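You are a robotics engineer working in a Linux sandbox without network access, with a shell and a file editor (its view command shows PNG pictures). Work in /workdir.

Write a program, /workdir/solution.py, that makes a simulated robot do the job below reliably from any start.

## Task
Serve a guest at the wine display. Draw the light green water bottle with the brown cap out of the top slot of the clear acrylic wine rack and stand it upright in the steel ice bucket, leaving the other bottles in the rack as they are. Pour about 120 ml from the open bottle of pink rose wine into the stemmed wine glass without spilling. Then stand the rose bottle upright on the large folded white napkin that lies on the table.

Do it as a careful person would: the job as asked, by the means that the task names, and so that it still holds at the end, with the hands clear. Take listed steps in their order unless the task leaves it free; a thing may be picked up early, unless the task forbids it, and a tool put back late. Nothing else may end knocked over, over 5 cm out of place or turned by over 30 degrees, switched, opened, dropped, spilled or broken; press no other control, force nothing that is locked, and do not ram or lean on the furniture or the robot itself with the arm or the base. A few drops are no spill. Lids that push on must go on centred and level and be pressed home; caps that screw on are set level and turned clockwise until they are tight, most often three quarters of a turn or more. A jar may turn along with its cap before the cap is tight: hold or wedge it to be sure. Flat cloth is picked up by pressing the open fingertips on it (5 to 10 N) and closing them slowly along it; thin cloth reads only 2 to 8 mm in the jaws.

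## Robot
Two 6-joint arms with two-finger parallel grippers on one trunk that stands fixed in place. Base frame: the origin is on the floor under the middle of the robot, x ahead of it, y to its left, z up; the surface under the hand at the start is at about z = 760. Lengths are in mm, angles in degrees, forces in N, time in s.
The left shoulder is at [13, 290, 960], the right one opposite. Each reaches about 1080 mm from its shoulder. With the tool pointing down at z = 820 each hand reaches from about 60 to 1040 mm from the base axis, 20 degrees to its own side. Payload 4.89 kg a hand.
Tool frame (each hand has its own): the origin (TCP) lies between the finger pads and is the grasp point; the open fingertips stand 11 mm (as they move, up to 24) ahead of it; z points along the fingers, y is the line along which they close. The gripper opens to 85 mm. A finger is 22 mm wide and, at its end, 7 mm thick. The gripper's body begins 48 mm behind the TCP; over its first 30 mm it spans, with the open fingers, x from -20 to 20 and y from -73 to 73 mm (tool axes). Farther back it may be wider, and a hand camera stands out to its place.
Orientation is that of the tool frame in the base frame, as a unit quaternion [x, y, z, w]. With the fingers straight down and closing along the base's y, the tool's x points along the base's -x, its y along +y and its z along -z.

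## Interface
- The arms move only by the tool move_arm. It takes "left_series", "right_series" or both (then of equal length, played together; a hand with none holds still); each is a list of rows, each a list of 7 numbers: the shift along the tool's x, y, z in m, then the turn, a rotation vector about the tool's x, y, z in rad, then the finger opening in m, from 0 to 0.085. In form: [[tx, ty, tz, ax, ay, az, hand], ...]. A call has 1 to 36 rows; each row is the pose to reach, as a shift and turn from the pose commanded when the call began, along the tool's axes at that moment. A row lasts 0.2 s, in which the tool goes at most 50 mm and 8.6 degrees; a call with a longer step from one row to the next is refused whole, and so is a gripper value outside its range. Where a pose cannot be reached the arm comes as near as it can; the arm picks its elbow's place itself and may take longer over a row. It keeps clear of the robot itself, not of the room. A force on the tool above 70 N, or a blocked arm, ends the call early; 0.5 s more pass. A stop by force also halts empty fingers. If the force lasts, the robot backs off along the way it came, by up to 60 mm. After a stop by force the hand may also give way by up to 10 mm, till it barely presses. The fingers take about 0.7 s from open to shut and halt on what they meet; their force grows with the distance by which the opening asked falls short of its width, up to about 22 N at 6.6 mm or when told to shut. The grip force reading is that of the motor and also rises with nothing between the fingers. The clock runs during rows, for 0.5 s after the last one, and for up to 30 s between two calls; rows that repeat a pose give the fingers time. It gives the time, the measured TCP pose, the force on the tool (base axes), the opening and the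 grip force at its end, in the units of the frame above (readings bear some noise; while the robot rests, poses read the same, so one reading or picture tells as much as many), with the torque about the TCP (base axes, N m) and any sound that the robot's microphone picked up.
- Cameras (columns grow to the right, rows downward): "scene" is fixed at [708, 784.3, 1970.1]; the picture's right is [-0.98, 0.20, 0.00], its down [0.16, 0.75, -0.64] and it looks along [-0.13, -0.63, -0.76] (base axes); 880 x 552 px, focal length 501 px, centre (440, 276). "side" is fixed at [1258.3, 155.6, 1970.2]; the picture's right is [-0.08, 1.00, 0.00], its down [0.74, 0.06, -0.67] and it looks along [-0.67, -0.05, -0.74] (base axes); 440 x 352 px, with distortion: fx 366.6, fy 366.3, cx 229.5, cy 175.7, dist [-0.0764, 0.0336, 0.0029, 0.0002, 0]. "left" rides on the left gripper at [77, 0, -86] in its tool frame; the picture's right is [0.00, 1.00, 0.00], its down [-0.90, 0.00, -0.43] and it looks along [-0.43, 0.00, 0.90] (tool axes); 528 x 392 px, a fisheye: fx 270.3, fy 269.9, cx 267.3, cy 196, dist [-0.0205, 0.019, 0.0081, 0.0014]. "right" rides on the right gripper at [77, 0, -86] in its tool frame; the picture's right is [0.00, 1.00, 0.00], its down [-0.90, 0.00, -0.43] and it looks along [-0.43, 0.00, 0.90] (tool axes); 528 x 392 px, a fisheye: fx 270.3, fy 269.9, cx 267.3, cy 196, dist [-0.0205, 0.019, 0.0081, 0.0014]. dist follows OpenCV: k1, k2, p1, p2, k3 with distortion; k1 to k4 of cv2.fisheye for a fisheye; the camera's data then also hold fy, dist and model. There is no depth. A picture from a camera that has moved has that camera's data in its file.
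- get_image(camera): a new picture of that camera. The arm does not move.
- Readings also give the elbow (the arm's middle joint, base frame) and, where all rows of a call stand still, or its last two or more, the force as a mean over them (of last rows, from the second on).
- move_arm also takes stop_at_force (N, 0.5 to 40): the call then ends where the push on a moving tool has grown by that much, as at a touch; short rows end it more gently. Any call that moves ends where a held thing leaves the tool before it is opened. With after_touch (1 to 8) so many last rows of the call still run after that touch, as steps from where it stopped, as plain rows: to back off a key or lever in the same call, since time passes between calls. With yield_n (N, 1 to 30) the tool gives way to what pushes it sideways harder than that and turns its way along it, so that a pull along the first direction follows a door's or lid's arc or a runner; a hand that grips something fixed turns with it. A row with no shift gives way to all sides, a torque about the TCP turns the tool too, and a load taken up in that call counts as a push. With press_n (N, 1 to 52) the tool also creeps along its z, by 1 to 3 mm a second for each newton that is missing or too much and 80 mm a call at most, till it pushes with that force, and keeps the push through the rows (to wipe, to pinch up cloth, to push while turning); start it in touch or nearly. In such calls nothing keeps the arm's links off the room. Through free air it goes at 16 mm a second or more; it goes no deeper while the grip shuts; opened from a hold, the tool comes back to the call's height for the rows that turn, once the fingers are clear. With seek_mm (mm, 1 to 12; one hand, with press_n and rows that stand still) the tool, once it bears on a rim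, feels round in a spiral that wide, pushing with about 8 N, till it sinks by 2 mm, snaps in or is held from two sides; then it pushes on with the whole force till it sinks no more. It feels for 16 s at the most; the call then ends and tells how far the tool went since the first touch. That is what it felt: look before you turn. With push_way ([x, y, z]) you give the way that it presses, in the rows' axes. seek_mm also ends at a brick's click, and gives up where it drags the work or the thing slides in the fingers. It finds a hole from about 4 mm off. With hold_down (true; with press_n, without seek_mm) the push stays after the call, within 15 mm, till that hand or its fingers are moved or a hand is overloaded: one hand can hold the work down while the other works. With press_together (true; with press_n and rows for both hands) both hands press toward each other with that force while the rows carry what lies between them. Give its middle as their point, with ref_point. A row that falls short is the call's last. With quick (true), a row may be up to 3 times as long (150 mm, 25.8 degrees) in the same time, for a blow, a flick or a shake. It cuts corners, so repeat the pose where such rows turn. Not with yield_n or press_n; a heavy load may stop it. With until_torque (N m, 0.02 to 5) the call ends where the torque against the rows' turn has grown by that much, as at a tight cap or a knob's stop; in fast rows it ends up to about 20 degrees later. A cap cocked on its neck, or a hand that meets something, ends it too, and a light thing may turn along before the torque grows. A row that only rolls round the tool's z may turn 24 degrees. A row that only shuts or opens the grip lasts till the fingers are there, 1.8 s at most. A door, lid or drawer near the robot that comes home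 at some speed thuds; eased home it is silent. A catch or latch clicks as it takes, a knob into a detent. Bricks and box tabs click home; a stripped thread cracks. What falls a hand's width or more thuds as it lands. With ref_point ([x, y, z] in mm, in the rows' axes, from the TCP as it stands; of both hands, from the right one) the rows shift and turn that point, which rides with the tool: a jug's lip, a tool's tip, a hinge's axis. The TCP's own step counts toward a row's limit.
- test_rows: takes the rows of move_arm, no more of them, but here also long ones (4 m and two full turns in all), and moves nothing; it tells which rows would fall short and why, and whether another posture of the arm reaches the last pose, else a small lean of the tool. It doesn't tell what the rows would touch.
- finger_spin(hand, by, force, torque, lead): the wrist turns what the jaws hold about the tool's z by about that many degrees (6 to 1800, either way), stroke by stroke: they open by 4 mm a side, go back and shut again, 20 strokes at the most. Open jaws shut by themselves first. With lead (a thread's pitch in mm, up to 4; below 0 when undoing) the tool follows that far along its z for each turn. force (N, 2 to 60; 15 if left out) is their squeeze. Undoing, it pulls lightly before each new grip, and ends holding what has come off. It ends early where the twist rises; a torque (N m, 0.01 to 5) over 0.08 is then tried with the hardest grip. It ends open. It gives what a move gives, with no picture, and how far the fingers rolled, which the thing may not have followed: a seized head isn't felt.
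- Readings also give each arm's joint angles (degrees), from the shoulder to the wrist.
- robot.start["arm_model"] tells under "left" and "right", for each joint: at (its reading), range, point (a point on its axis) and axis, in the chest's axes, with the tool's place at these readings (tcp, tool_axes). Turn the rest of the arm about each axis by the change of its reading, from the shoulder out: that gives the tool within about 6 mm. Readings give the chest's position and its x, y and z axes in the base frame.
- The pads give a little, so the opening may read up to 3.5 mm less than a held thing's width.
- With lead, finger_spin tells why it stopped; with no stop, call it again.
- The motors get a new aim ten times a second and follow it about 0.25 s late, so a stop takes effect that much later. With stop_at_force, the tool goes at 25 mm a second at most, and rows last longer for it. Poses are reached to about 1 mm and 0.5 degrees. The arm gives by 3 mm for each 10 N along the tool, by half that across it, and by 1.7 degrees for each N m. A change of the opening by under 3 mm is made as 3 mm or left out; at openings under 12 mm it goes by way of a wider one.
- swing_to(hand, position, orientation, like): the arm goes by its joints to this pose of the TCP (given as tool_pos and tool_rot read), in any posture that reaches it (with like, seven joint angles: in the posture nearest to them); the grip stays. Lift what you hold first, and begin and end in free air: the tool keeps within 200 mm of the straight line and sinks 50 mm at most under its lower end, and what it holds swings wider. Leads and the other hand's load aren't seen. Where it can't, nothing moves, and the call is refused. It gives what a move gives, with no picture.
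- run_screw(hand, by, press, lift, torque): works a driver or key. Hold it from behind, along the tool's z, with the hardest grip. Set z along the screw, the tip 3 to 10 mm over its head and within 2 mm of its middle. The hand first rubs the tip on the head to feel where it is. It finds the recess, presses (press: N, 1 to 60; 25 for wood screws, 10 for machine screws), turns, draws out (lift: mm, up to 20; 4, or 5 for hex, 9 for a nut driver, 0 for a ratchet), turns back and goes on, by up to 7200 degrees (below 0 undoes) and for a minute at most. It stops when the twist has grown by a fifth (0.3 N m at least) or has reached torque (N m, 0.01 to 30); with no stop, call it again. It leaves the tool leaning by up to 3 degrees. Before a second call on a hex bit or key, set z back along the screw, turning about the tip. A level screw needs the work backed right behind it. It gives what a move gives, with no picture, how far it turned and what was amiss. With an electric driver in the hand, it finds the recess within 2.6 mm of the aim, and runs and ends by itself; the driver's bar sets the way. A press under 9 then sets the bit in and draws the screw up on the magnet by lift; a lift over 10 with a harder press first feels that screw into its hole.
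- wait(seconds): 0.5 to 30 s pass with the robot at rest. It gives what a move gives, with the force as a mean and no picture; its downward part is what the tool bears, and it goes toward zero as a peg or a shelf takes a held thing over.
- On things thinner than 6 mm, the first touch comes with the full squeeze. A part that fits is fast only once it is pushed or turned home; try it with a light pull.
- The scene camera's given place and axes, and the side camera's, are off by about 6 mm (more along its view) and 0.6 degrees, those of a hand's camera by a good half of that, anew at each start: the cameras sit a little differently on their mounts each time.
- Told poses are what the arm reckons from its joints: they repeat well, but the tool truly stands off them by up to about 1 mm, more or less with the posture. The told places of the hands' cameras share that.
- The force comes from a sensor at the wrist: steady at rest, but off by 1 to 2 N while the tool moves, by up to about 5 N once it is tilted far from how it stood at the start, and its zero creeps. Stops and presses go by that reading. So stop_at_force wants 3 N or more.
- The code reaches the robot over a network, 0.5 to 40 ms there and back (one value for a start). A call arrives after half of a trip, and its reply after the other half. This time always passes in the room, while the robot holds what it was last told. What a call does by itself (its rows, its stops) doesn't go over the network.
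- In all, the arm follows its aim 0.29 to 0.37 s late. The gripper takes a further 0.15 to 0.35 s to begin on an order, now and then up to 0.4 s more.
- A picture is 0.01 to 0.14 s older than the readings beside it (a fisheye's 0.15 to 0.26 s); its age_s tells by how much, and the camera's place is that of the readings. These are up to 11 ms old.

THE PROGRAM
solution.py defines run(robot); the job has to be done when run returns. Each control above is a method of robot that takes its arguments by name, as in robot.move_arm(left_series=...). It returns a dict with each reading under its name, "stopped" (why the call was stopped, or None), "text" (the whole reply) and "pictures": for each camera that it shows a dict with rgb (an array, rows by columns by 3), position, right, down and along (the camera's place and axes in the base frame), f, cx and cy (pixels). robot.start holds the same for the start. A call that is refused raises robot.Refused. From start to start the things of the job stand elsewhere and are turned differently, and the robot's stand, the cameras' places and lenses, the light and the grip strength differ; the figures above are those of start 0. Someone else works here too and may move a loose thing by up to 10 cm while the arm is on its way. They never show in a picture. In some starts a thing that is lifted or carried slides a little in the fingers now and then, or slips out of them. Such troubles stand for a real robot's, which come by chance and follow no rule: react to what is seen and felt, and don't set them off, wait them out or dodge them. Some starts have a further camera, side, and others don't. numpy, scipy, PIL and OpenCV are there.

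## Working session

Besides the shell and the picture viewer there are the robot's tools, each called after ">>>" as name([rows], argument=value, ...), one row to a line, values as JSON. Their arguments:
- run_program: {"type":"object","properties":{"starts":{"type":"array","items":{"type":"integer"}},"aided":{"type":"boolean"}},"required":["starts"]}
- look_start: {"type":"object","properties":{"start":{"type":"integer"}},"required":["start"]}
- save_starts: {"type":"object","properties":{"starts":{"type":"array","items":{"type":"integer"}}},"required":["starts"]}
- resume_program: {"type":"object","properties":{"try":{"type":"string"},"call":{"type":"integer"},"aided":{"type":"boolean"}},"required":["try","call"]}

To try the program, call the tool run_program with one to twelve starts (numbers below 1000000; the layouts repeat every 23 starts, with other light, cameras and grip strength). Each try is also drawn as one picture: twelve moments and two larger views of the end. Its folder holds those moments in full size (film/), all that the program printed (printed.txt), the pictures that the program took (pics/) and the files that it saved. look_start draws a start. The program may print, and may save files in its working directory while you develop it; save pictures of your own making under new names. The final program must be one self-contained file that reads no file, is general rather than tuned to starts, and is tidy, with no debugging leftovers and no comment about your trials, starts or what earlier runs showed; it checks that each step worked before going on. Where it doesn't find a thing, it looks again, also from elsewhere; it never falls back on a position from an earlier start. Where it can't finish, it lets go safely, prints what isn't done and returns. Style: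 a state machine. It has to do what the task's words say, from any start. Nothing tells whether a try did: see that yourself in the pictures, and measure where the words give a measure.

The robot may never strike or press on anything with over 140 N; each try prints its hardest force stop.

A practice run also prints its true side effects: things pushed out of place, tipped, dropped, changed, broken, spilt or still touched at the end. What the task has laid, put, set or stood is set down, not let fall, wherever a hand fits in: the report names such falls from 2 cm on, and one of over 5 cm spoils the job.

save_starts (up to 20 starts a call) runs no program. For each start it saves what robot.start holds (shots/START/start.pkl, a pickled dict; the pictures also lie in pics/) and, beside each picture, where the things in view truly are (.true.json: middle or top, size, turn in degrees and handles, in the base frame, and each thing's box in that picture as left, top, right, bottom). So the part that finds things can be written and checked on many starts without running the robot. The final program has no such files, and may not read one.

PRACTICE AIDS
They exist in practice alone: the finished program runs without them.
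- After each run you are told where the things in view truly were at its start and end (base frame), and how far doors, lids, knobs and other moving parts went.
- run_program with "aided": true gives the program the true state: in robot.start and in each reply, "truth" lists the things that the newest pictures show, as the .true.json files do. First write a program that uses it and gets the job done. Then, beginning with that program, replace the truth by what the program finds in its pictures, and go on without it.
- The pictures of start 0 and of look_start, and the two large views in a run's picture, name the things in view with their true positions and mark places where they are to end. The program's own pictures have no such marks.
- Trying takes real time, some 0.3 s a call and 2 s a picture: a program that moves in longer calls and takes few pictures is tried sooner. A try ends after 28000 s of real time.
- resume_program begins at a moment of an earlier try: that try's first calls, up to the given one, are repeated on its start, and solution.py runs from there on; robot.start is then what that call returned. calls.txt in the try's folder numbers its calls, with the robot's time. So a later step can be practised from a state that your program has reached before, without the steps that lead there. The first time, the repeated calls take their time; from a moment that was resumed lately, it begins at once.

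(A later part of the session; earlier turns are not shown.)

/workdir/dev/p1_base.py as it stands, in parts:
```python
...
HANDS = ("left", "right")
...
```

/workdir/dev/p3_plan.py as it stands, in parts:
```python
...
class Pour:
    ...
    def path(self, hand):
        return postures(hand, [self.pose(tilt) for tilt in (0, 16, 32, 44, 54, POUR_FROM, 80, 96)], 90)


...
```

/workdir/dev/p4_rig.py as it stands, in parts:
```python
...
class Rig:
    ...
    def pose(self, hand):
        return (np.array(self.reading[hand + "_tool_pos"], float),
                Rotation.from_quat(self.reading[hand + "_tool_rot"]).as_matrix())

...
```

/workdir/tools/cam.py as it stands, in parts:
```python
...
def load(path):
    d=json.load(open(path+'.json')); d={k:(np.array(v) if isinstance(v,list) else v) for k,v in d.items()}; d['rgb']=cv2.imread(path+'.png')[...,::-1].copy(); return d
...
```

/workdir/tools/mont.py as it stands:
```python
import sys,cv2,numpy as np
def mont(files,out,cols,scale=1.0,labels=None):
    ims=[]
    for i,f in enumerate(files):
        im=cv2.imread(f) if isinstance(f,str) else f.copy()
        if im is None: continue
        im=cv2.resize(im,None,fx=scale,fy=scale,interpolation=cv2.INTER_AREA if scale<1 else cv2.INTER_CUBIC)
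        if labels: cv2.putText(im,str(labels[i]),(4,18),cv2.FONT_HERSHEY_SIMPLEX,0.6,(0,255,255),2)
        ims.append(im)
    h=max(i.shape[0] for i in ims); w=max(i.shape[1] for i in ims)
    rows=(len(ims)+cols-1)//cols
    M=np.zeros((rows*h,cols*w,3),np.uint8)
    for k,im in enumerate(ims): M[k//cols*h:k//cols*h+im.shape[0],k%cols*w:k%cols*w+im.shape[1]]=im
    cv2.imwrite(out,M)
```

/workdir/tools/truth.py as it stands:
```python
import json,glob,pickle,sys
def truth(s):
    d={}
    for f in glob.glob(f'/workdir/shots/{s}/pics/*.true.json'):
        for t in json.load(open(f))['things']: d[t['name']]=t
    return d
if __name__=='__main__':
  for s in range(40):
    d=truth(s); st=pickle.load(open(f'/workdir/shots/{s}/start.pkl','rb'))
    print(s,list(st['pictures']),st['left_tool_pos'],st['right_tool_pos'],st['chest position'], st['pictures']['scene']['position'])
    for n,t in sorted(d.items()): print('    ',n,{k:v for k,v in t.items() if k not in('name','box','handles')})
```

View /workdir/v/a.png

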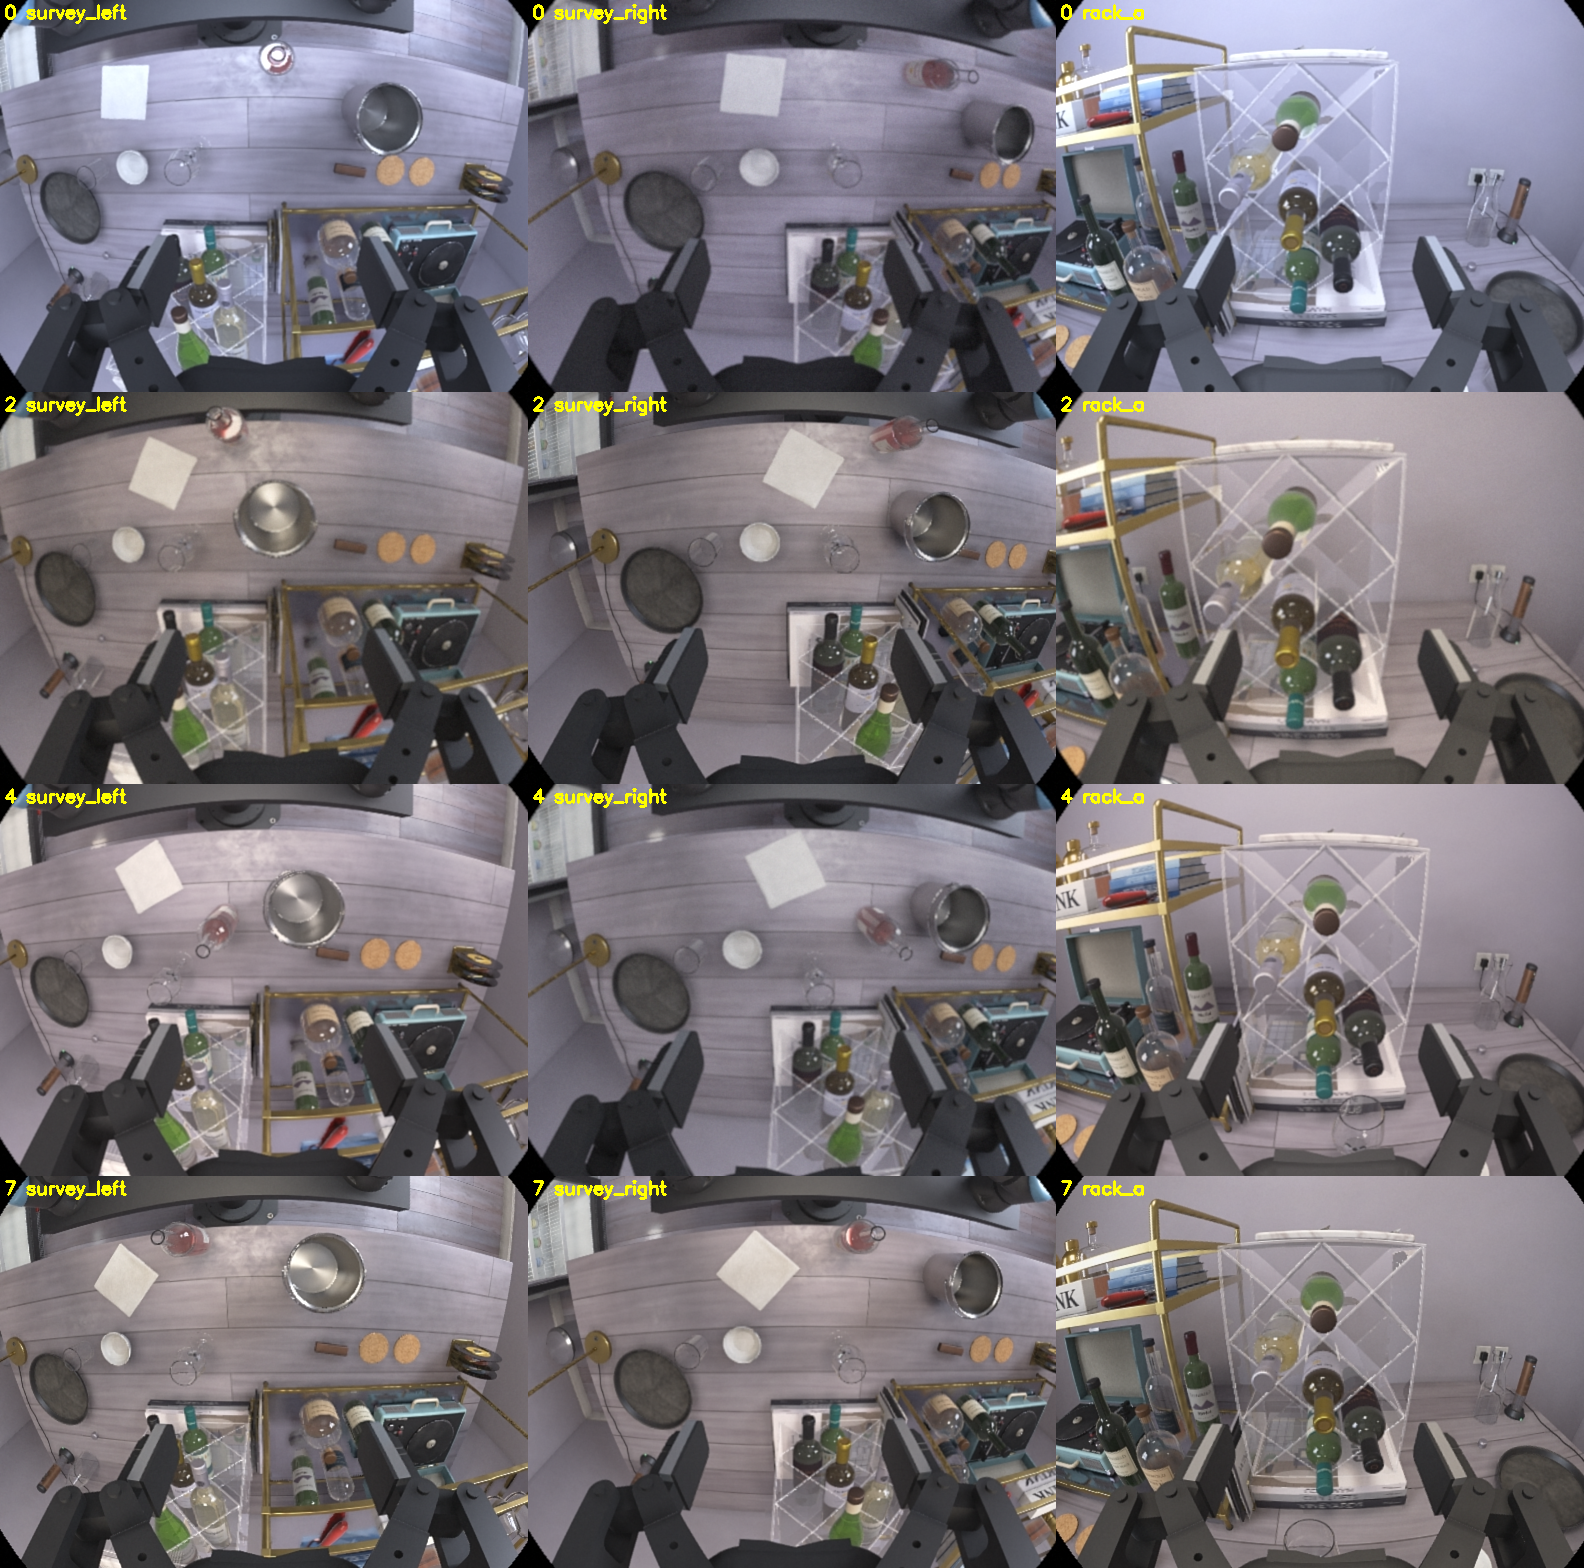

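```bash
cd /workdir && python3 -c "
import sys; sys.path.insert(0,'tools')
from mont import mont
import pickle
ims=[];lab=[]
for s in (0,3,4,9):
    d=pickle.load(open(f'runs/008_start{s}/shots.pkl','rb'))
    for n in ('rose_b','rose_c','rose_d'):
        ims.append(d[n][0]['rgb'][...,::-1]); lab.append(f'{s} {n}')
mont(ims,'v/a.png',3,1.0,lab)
ims=[];lab=[]
for n in 'up0 v0_66 v0_72 v0_78 v0_81 p1 p8 v1_72 up1 q6 v2_72 up2'.split():
    p,r=pickle.load(open(f'runs/007_start15/{n}.pkl','rb'))
    ims.append(p['rgb'][...,::-1]); lab.append(n)
mont(ims,'v/b.png',3,1.0,lab)
"
ls runs/007_start15
```

```text
calls.txt
film
film.png
g1.pkl
g2.pkl
p0.pkl
p1.pkl
p2.pkl
p3.pkl
p4.pkl
p5.pkl
p6.pkl
p7.pkl
p8.pkl
pics
printed.txt
q0.pkl
q1.pkl
q2.pkl
q3.pkl
q4.pkl
q5.pkl
q6.pkl
solution.py
t82.pkl
up0.pkl
up0_0.pkl
up1.pkl
up1_0.pkl
up2.pkl
up2_0.pkl
v0_66.pkl
v0_66_0.pkl
v0_72.pkl
v0_72_0.pkl
v0_78.pkl
v0_78_0.pkl
v0_81.pkl
v0_81_0.pkl
v1_72.pkl
v1_81.pkl
v2_72.pkl
v2_81.pkl
```

View /workdir/v/a.png

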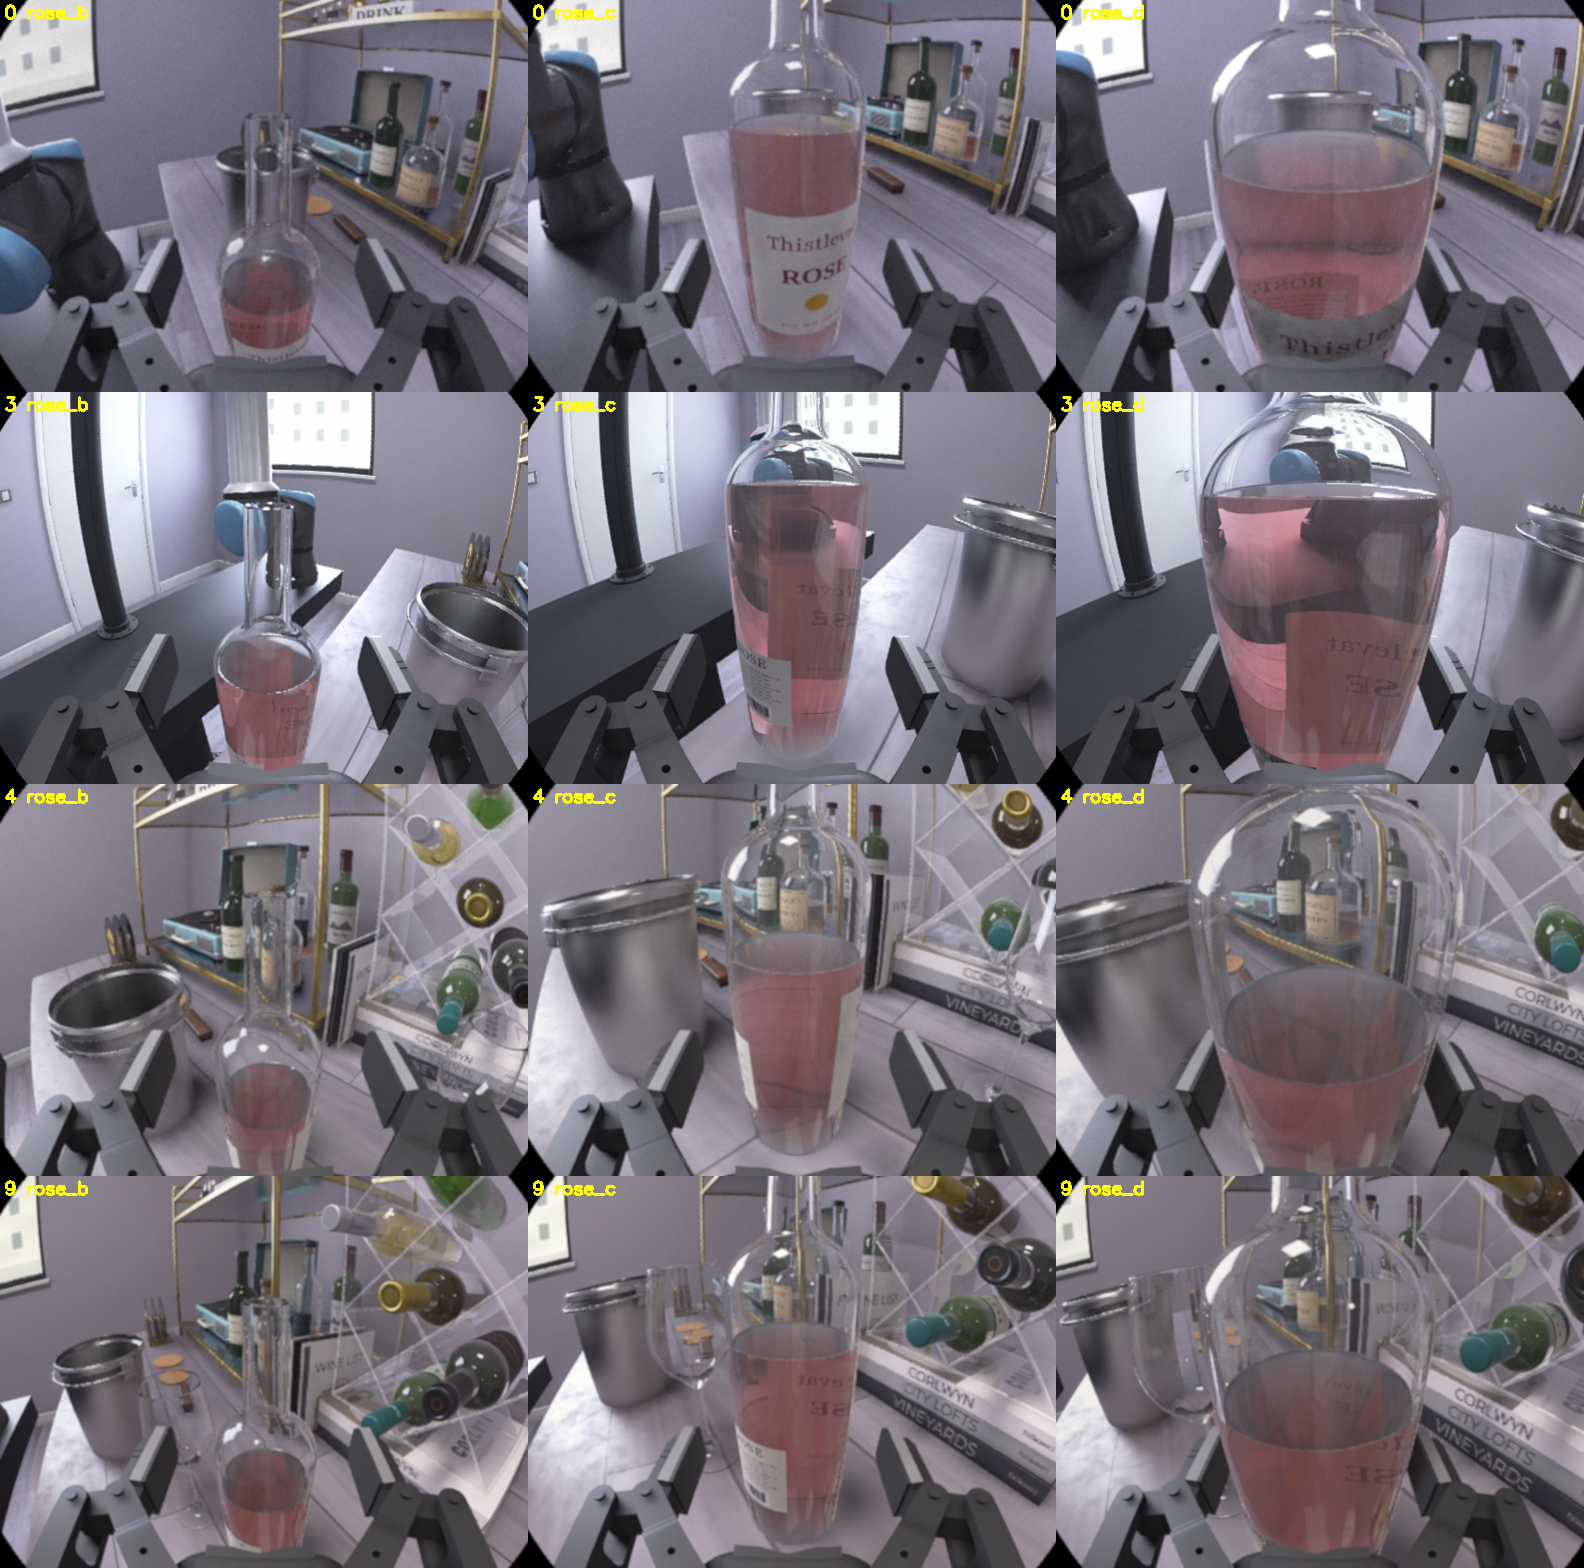

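View /workdir/v/b.png

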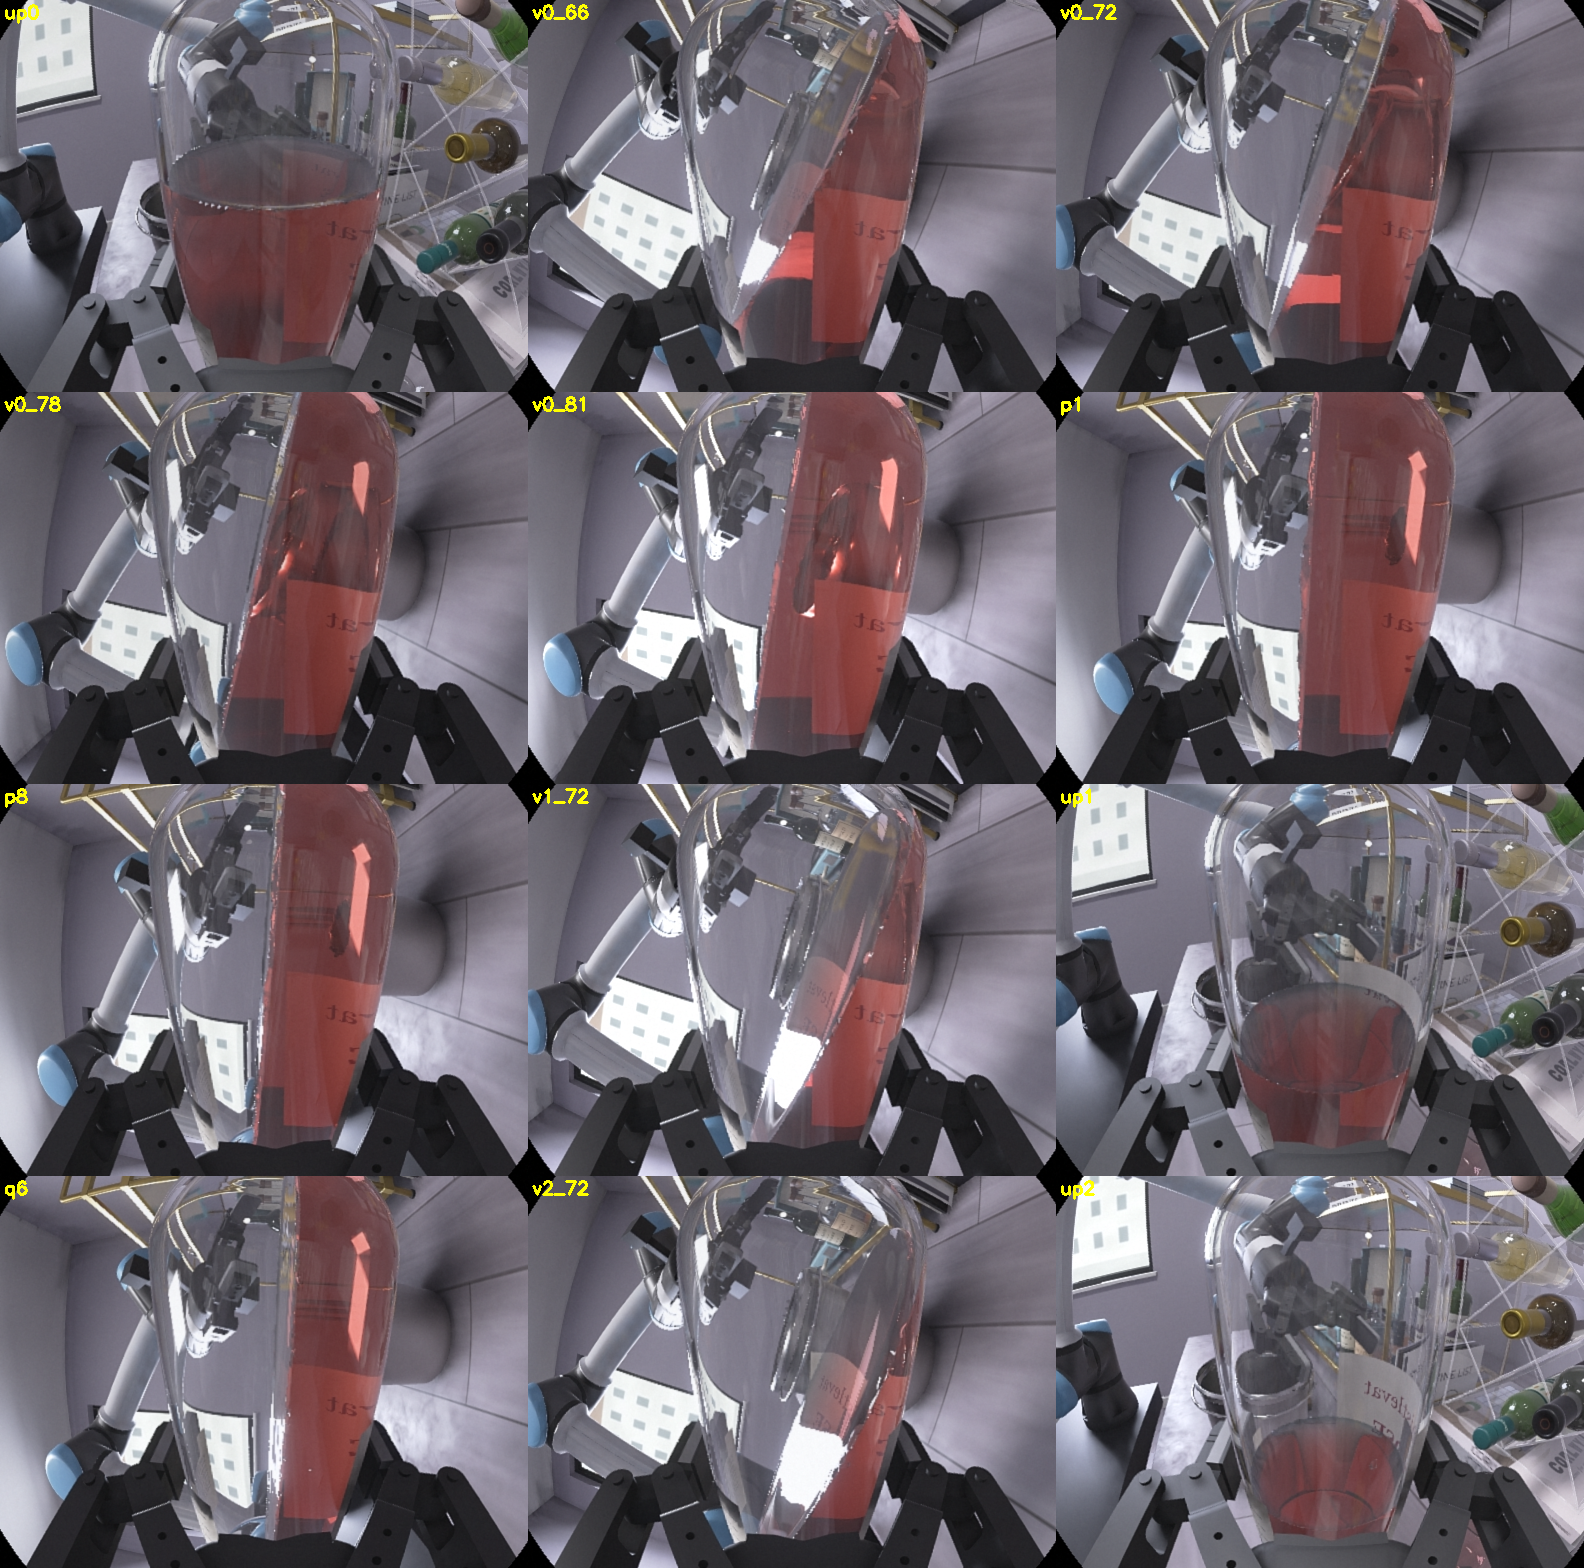

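```bash
cd /workdir && python3 -c "
import sys; sys.path.insert(0,'tools')
from mont import mont
import pickle,cv2,numpy as np
ims=[];lab=[]
for s in (0,2,5,8):
    d=pickle.load(open(f'runs/008_start{s}/shots.pkl','rb'))
    for n in ('rack_b','rack_c'):
        ims.append(d[n][0]['rgb'][...,::-1]); lab.append(f'{s} {n}')
    im=d['glass_a'][0]['rgb'][...,::-1]
    ims.append(cv2.resize(np.hstack([im[215:346,105:193],im[215:346,342:430]]),None,fx=3,fy=3,interpolation=cv2.INTER_CUBIC)); lab.append('')
mont(ims,'v/a.png',3,1.0,lab)
"

```

```text
(no output)
```

View /workdir/v/a.png

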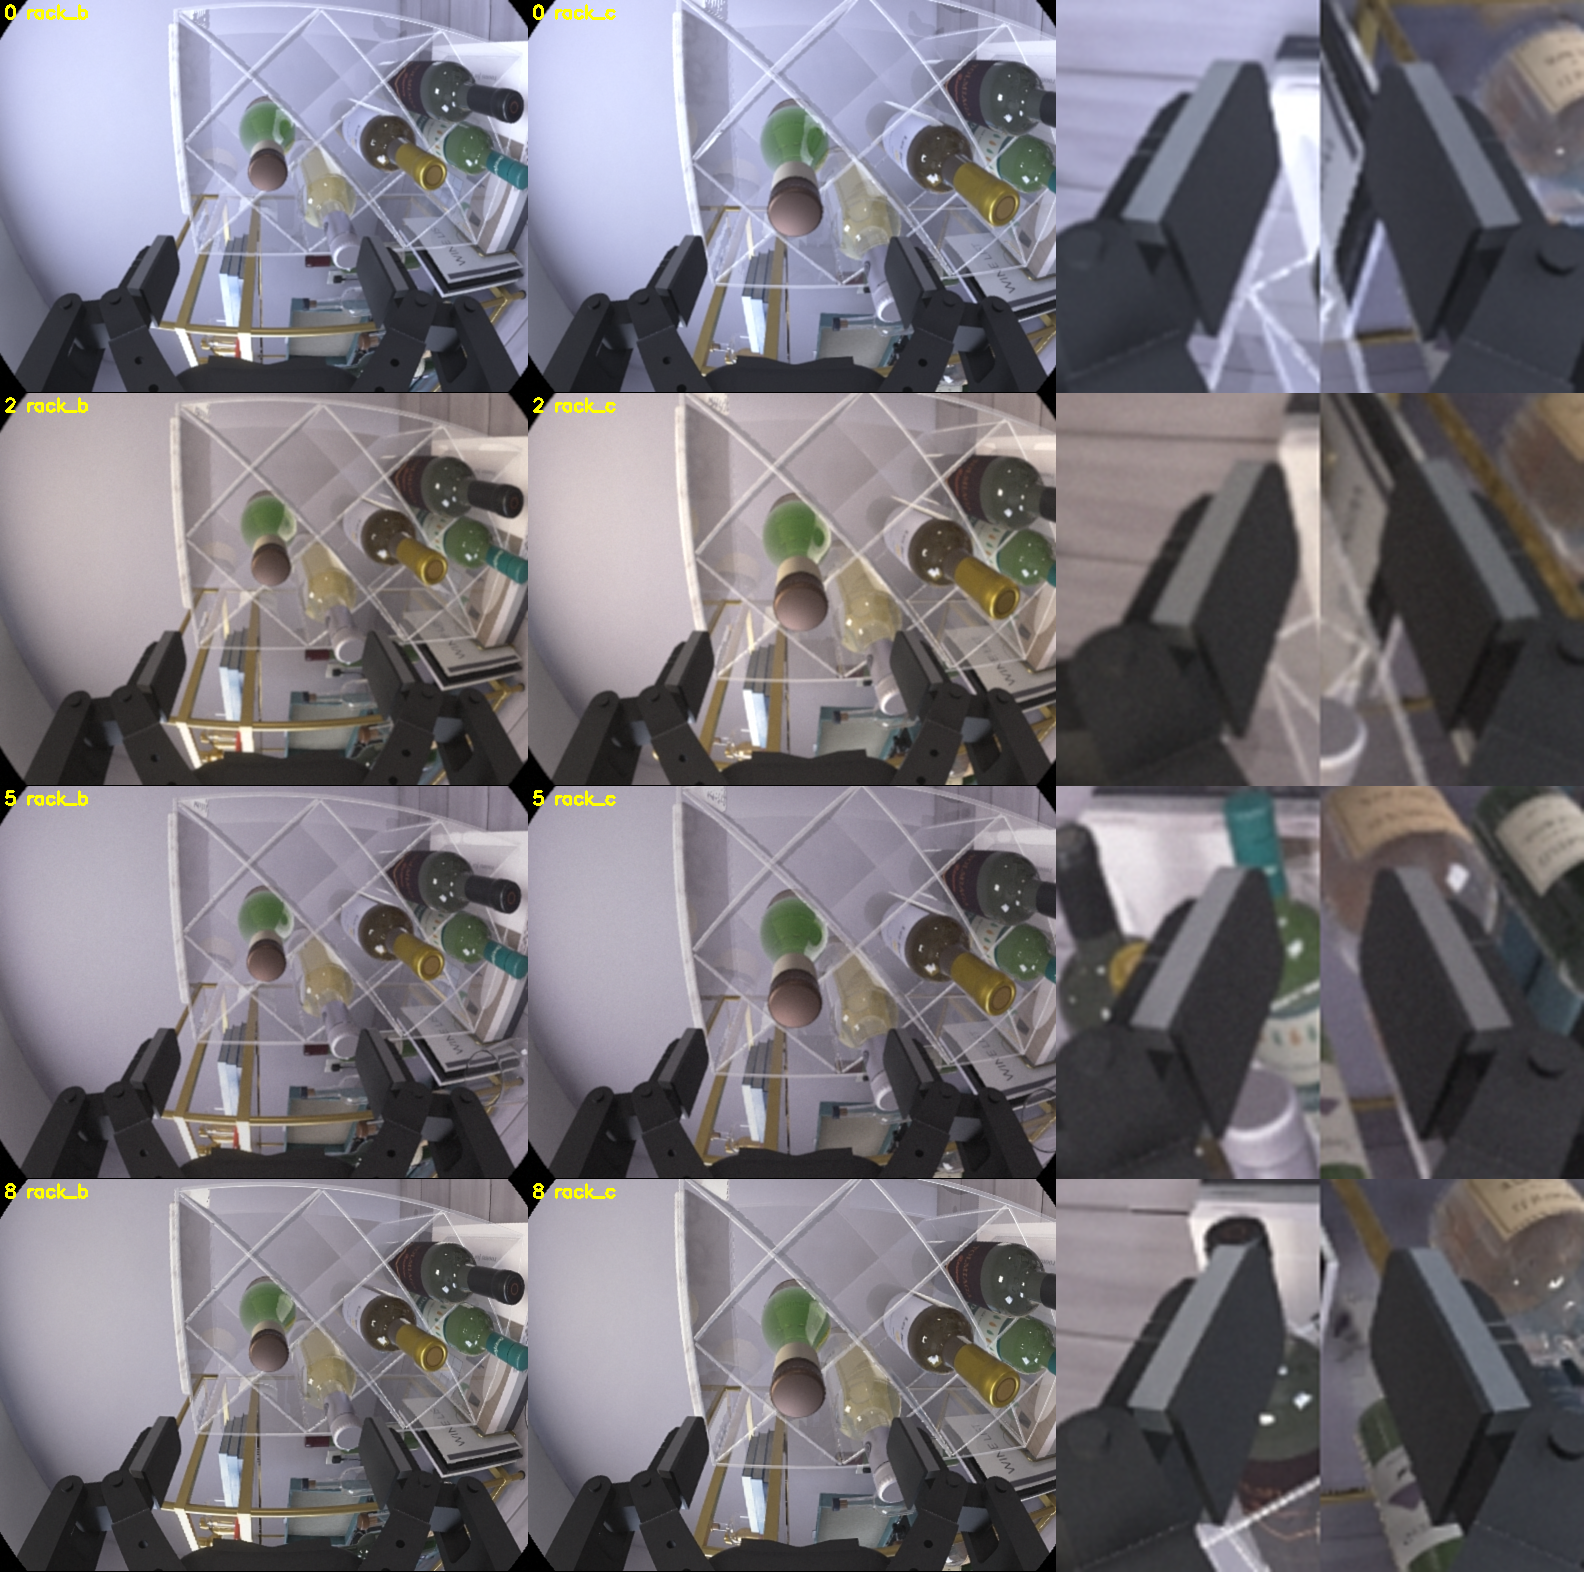

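```bash
cd /workdir && cat > dev/p2_vision.py <<'EOF'


# ---------------------------------------------------------------- pictures

class View:
    """A picture of a hand's fisheye camera, with the hand's pose."""

    def __init__(self, picture, pose, camera_shift):
        self.picture, self.pose = picture, pose
        self.place = np.array(picture["position"]) + pose[1] @ camera_shift
        self.axes = np.array([picture["right"], picture["down"], picture["along"]])
        red, green, blue = np.moveaxis(np.log(cv2.GaussianBlur(picture["rgb"].astype(np.float32), (0, 0), 0.6) + 12), 2, 0)
        self.light = (red + 2 * green + blue) / 4
        self.red = red - green - np.median(red - green)
        self.blue = blue - green - np.median(blue - green)

    def project(self, points):
        x, y, z = np.moveaxis((points - self.place) @ self.axes.T, -1, 0)
        off = np.hypot(x, y) + 1e-9
        angle = np.arctan2(off, z)
        spread = angle * np.polyval([*self.picture["dist"][::-1], 1], angle ** 2) / off
        return (self.picture["cx"] + self.picture["f"] * x * spread,
                self.picture["cy"] + self.picture["fy"] * y * spread)

    def ray(self, column, row):
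        x, y = (column - self.picture["cx"]) / self.picture["f"], (row - self.picture["cy"]) / self.picture["fy"]
        angle = off = math.hypot(x, y) + 1e-9
        for _ in range(12):
            angle = off / np.polyval([*self.picture["dist"][::-1], 1], angle ** 2)
        return np.array([x / off * math.sin(angle), y / off * math.sin(angle), math.cos(angle)]) @ self.axes

    def sample(self, layer, points):
        """A layer's values where the points show; not a number outside the picture."""
        columns, rows = self.project(points)
        return ndimage.map_coordinates(layer, [rows, columns], order=1, cval=np.nan)

    def from_tool(self, points):
        return self.pose[0] + points @ self.pose[1].T


def climb(merit, start, steps, rounds=4):
    """The place and value of a maximum, by a search on ever finer grids."""
    best = np.array(start, float)
    for _ in range(rounds):
        trials = best + np.array(list(itertools.product(range(-3, 4), repeat=len(best)))) * steps
        values = merit(trials)
        best, steps = trials[np.argmax(values)], np.divide(steps, 3)
    return best, float(values.max())


def contrast(difference, scale):
    """Differences squeezed into -1..1, so that no single strong edge decides a match."""
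    return np.nan_to_num(np.tanh(difference / scale))


def find_camera_shift(view):
    """How far a camera sits off its told place, from the light sides of the open pads."""
    along, across = np.linspace(-24, 0, 13), np.linspace(44, 48, 5)
    edges = [(11, 42.5, z, 0, 1, 0) for z in along] + [(11, 49.3, z, 0, -1, 0) for z in along[:8]]
    edges += [(11, y, -26.5, 0, 0, 1.5) for y in across]
    edges = np.vstack([edges, np.multiply(edges, (1, -1, 1, 1, -1, 1))])

    def merit(shifts):
        places = edges[:, :3] - shifts[:, None]
        inner, outer = (view.sample(view.light, view.from_tool(places + side * edges[:, 3:])) for side in (0.6, -0.6))
        return contrast(inner - outer, 0.6).mean(1)

    seeds = np.array(list(itertools.product(np.arange(-10, 10.1, 1.0), repeat=3)))
    return climb(merit, seeds[np.argmax(merit(seeds))], (0.4, 0.4, 0.4), 2)
EOF
cat > tools/data.py <<'EOF'
import sys,pickle,time; sys.path.insert(0,'/workdir/tools')
from truth import truth
from mont import mont
for f in ('p1_base','p2_vision','p3_plan'): exec(open(f'/workdir/dev/{f}.py').read())
np.set_printoptions(precision=1,suppress=True,linewidth=200)
RUN8=(0,1,2,3,4,5,7,8,9,11); STARTS=[s for s in range(40) if s!=21]
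def shots(s): return pickle.load(open(f'/workdir/runs/008_start{s}/shots.pkl','rb'))
def start(s):
    st=pickle.load(open(f'/workdir/shots/{s}/start.pkl','rb'))
    T={n:np.array(t.get('centre') or t.get('top')) for n,t in truth(s).items() if t.get('centre') or t.get('top')}
    return {h:(st['pictures'][h],(np.array(st[h+'_tool_pos']),Rotation.from_quat(st[h+'_tool_rot']).as_matrix()),T) for h in HANDS}
def V(sh,shift=np.zeros(3)): return View(sh[0],sh[1],shift)
EOF
python3 - <<'EOF'
exec(open('/workdir/tools/data.py').read())
A=[]
for s in STARTS:
    d=start(s); o=[]
    for h in HANDS:
        sh,v=find_camera_shift(V(d[h])); A.append(sh); o+=[sh,round(v,2),d[h][0]['f']]
    if s in RUN8:
        e=shots(s)
        for n in ('survey_left','glass_a','survey_right'): o.append(find_camera_shift(V(e[n]))[0])
    print(s,*o)
A=np.array(A); print(A.mean(0),A.std(0),np.median(A,0))
EOF
```

```text
0 [-3.9  0.3  2.6] 0.51 270.3 [ 0.1 -1.1 -1.7] 0.55 270.3 [-3.3  0.6  2.1] [-4.   0.5  3. ] [ 0.4 -1.1 -1.8]
1 [-7.9  1.3  6.6] 0.55 270.3 [ 0.3  1.9 -0.5] 0.5 270.3 [-7.6  1.1  5.7] [-7.5  0.9  6.1] [ 0.   1.9 -0.9]
2 [-1.7 -3.7  1.7] 0.56 270.3 [-5.1 -0.7  4. ] 0.52 270.3 [-1.4 -3.9  1.9] [-1.6 -3.3  2. ] [-5.  -0.9  4.3]
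3 [1.4 2.  0.9] 0.52 270.3 [-1.6  1.1  3.9] 0.51 270.3 [ 3.1  2.5 -0.5] [1.6 1.7 0.4] [-1.9  0.9  4.1]
4 [-3.  -3.1  4.6] 0.51 270.3 [-2.9  0.3  8.7] 0.55 270.3 [-2.3 -2.6  4.1] [-2.7 -2.9  4.3] [-2.7  0.   8.6]
5 [-0.1  0.1  2. ] 0.55 270.3 [-1.5  1.6 -0.3] 0.53 270.3 [-0.1  0.1  2.1] [-0.7 -0.3  2.3] [-1.5  1.7 -0.6]
6 [-3.5  3.7 -1.8] 0.55 270.3 [-2.5  0.9  5.1] 0.55 270.3
7 [-1.4 -0.7  6.4] 0.5 270.3 [1.5 0.1 0.2] 0.5 270.3 [-0.3  0.1  5.9] [-1.4 -0.9  6.5] [1.6 0.1 0.1]
8 [-3.5 -0.7  3.5] 0.51 270.3 [-4.4 -1.   3. ] 0.51 270.3 [-2.4  0.1  3.1] [-3.3 -0.4  3.9] [ 10.1   9.1 -10.5]
9 [-1.4  0.1  1.1] 0.54 270.3 [5.9 2.9 0.7] 0.53 270.3 [-0.9  0.3  0.5] [-1.5  0.1  1.1] [5.9 2.6 0.7]
10 [-1.6 -0.1  2.9] 0.56 270.3 [ 1.7 -1.  -5. ] 0.53 270.3
11 [-2.6  1.3  6. ] 0.56 270.3 [ 0.5  1.1 -7.7] 0.55 270.3 [-2.6  1.3  6. ] [-3.6  0.9  6.6] [ 0.3  1.1 -7.4]
12 [-3.3 -0.3  7.1] 0.51 270.3 [-3.7 -1.3  3.3] 0.51 270.3
13 [-4.8  0.1  7.9] 0.49 270.3 [ 0.4 -1.1 -1. ] 0.49 270.3
14 [-1.6  2.3  4. ] 0.53 270.3 [ 1.  -0.9 -2.6] 0.5 270.3
15 [-0.1  2.9 -2.7] 0.55 270.3 [-1.3 -0.7 -0.7] 0.52 270.3
16 [-3.4  2.1  6.4] 0.51 270.3 [-1.7  2.7 -0.8] 0.5 270.3
17 [ 0.4  1.1 -6.1] 0.51 270.3 [ 0.5 -0.5 -6.4] 0.5 270.3
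18 [-2.7  1.3  2.3] 0.56 270.3 [-3.4  1.   0.5] 0.52 270.3
19 [ 4.   0.9 -0.3] 0.57 270.3 [  7.4 -10.3  -9.7] 0.47 270.3
20 [ 4.1  1.5 -0.5] 0.52 270.3 [-2.9 -3.   2.4] 0.54 270.3
22 [-1.6  3.4  3.9] 0.55 270.3 [-2.  -1.3  1.7] 0.51 270.3
23 [ 2.7  3.4 -4.7] 0.54 270.3 [-1.5 -2.5  0.2] 0.52 270.3
24 [-2.5  3.1  4.7] 0.51 270.3 [-7.5  1.   1.1] 0.48 270.3
25 [-1.4  4.3 -1.5] 0.52 270.3 [-2.5  0.6 -0.5] 0.52 270.3
26 [-4.5  0.7  5. ] 0.54 270.3 [-3.3 -2.9 -5.9] 0.53 270.3
27 [-4.5  2.4 -1.3] 0.49 270.3 [-0.9 -1.4  0.1] 0.55 270.3
28 [ 1.3 -0.1  1.6] 0.56 270.3 [-3.5  0.3  2.9] 0.52 270.3
29 [-2.9 -0.1  4.9] 0.56 270.3 [-3.5 -0.5  1.9] 0.5 270.3
30 [-4.1  2.4 -0.4] 0.51 270.3 [-2.1  2.   1.7] 0.51 270.3
31 [ 2.4 -1.3  0.3] 0.54 270.3 [-1.7  2.6 -0.3] 0.49 270.3
32 [ 0.4  0.4 -0.3] 0.52 270.3 [-3.4  2.1  1.1] 0.52 270.3
33 [0.3 4.  2.9] 0.5 270.3 [-2.4  1.  -1.3] 0.54 270.3
34 [-5.7  2.5  0.1] 0.55 270.3 [ 0.3 -1.5 -4. ] 0.5 270.3
35 [-5.3 -1.2  1.9] 0.51 270.3 [-1.7  0.   2. ] 0.51 270.3
36 [0.  1.3 5.1] 0.54 270.3 [ 2.7  3.1 -3.1] 0.52 270.3
37 [-3.9  0.9  3.3] 0.55 270.3 [-1.   3.6  0. ] 0.51 270.3
38 [-3.7  0.6  4. ] 0.53 270.3 [-3.8  1.5  0.5] 0.51 270.3
39 [-4.1 -0.1  8.4] 0.5 270.3 [-5.3  3.8 -2.4] 0.49 270.3
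[-1.7  0.5  1.1] [2.7 2.2 3.7] [-1.7  0.7  1.1]
```

```bash
cd /workdir && python3 - <<'EOF'
exec(open('/workdir/tools/data.py').read())
views=[V(d[h]) for s in STARTS for d in [start(s)] for h in HANDS]
def cal(view,yi,yo,zr,x=11):
    along, across = np.linspace(-24, 0, 13), np.linspace(44.5, 48, 5)
    edges = [(x, yi, z, 0, 1, 0) for z in along] + [(x, yo, z, 0, -1, 0) for z in along[:8]]
    edges += [(x, y, zr, 0, 0, 1.5) for y in across]
    edges = np.vstack([edges, np.multiply(edges, (1, -1, 1, 1, -1, 1))])
    def merit(shifts,w=0.8):
        places = edges[:, :3] - shifts[:, None]
        inner, outer = (view.sample(view.light, view.from_tool(places + side * edges[:, 3:])) for side in (w, -w))
        return contrast(inner - outer, 0.6).mean(1)-0.0004*(shifts**2).sum(1)
    seeds = np.array(list(itertools.product(np.arange(-9, 9.1, 1.0),np.arange(-7, 7.1, 1.0),np.arange(-10, 10.1, 1.0))))
    return climb(merit, seeds[np.argmax(merit(seeds))], (0.4, 0.4, 0.4), 2)
for a in [(42.5,49.3,-26.5),(42.5,48.5,-26.5),(42.5,50,-26.5),(43.2,49.8,-26.5),(43.5,50.5,-26.5)]:
    R=[cal(v,*a) for v in views]; A=np.array([r[0] for r in R]); m=np.array([r[1] for r in R])
    print(a,A.mean(0),A.std(0),m.mean().round(3),m.min().round(2),np.abs(A).max(0))
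EOF
```

```text
(42.5, 49.3, -26.5) [-1.7  0.5  1. ] [2.6 1.7 3.4] 0.622 0.54 [7.9 4.  8.5]
(42.5, 48.5, -26.5) [-2.2  0.5  1.4] [2.6 1.7 3.4] 0.753 0.71 [8.4 4.  8.9]
(42.5, 50, -26.5) [-1.6  0.6  0.9] [2.5 1.7 3.4] 0.488 0.41 [7.3 3.9 8.1]
(43.2, 49.8, -26.5) [-0.8  0.5  0.3] [2.6 1.8 3.5] 0.685 0.63 [7.1 4.1 8.4]
(43.5, 50.5, -26.5) [-0.3  0.6 -0.2] [2.6 1.8 3.5] 0.596 0.53 [7.6 4.  9.1]
```

```bash
cd /workdir && python3 - <<'EOF'
exec(open('/workdir/tools/data.py').read())
views=[V(d[h]) for s in STARTS for d in [start(s)] for h in HANDS]
def cal(view,yi,yo,zr,x=11):
    along, across = np.linspace(-24, 0, 13), np.linspace(yi+1.2, yo-1.2, 5)
    edges = [(x, yi, z, 0, 1, 0) for z in along] + [(x, yo, z, 0, -1, 0) for z in along[:8]]
    edges += [(x, y, zr, 0, 0, 1.5) for y in across]
    edges = np.vstack([edges, np.multiply(edges, (1, -1, 1, 1, -1, 1))])
    def merit(shifts,w=0.8):
        places = edges[:, :3] - shifts[:, None]
        inner, outer = (view.sample(view.light, view.from_tool(places + side * edges[:, 3:])) for side in (w, -w))
        return contrast(inner - outer, 0.6).mean(1)-0.0004*(shifts**2).sum(1)
    seeds = np.array(list(itertools.product(np.arange(-9, 9.1, 1.0),np.arange(-7, 7.1, 1.0),np.arange(-10, 10.1, 1.0))))
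    return climb(merit, seeds[np.argmax(merit(seeds))], (0.4, 0.4, 0.4), 2)
for a in [(42.5,48,-26.5),(42.5,47.5,-26.5),(43.5,49,-26.5),(44,49.5,-26.5),(44,49,-26.5),(42.5,48,-26.5,13)]:
    R=[cal(v,*a) for v in views]; A=np.array([r[0] for r in R]); m=np.array([r[1] for r in R])
    print(a,A.mean(0),A.std(0),m.mean().round(3),m.min().round(2),np.abs(A).max(0))
EOF
```

```text
(42.5, 48, -26.5) [-2.5  0.5  1.9] [2.6 1.7 3.4] 0.797 0.74 [8.7 4.  9.2]
(42.5, 47.5, -26.5) [-2.8  0.5  2.2] [2.6 1.7 3.4] 0.802 0.74 [9.  4.  9.5]
(43.5, 49, -26.5) [-1.2  0.5  0.6] [2.6 1.8 3.5] 0.801 0.75 [7.4 4.1 8.1]
(44, 49.5, -26.5) [-0.4  0.5 -0. ] [2.6 1.8 3.5] 0.801 0.74 [7.4 4.1 8.9]
(44, 49, -26.5) [-0.7  0.4  0.2] [2.6 1.8 3.5] 0.797 0.73 [7.1 4.1 8.6]
(42.5, 48, -26.5, 13) [-0.6  0.5  1.9] [2.6 1.7 3.4] 0.8 0.75 [7.  4.  9.2]
```

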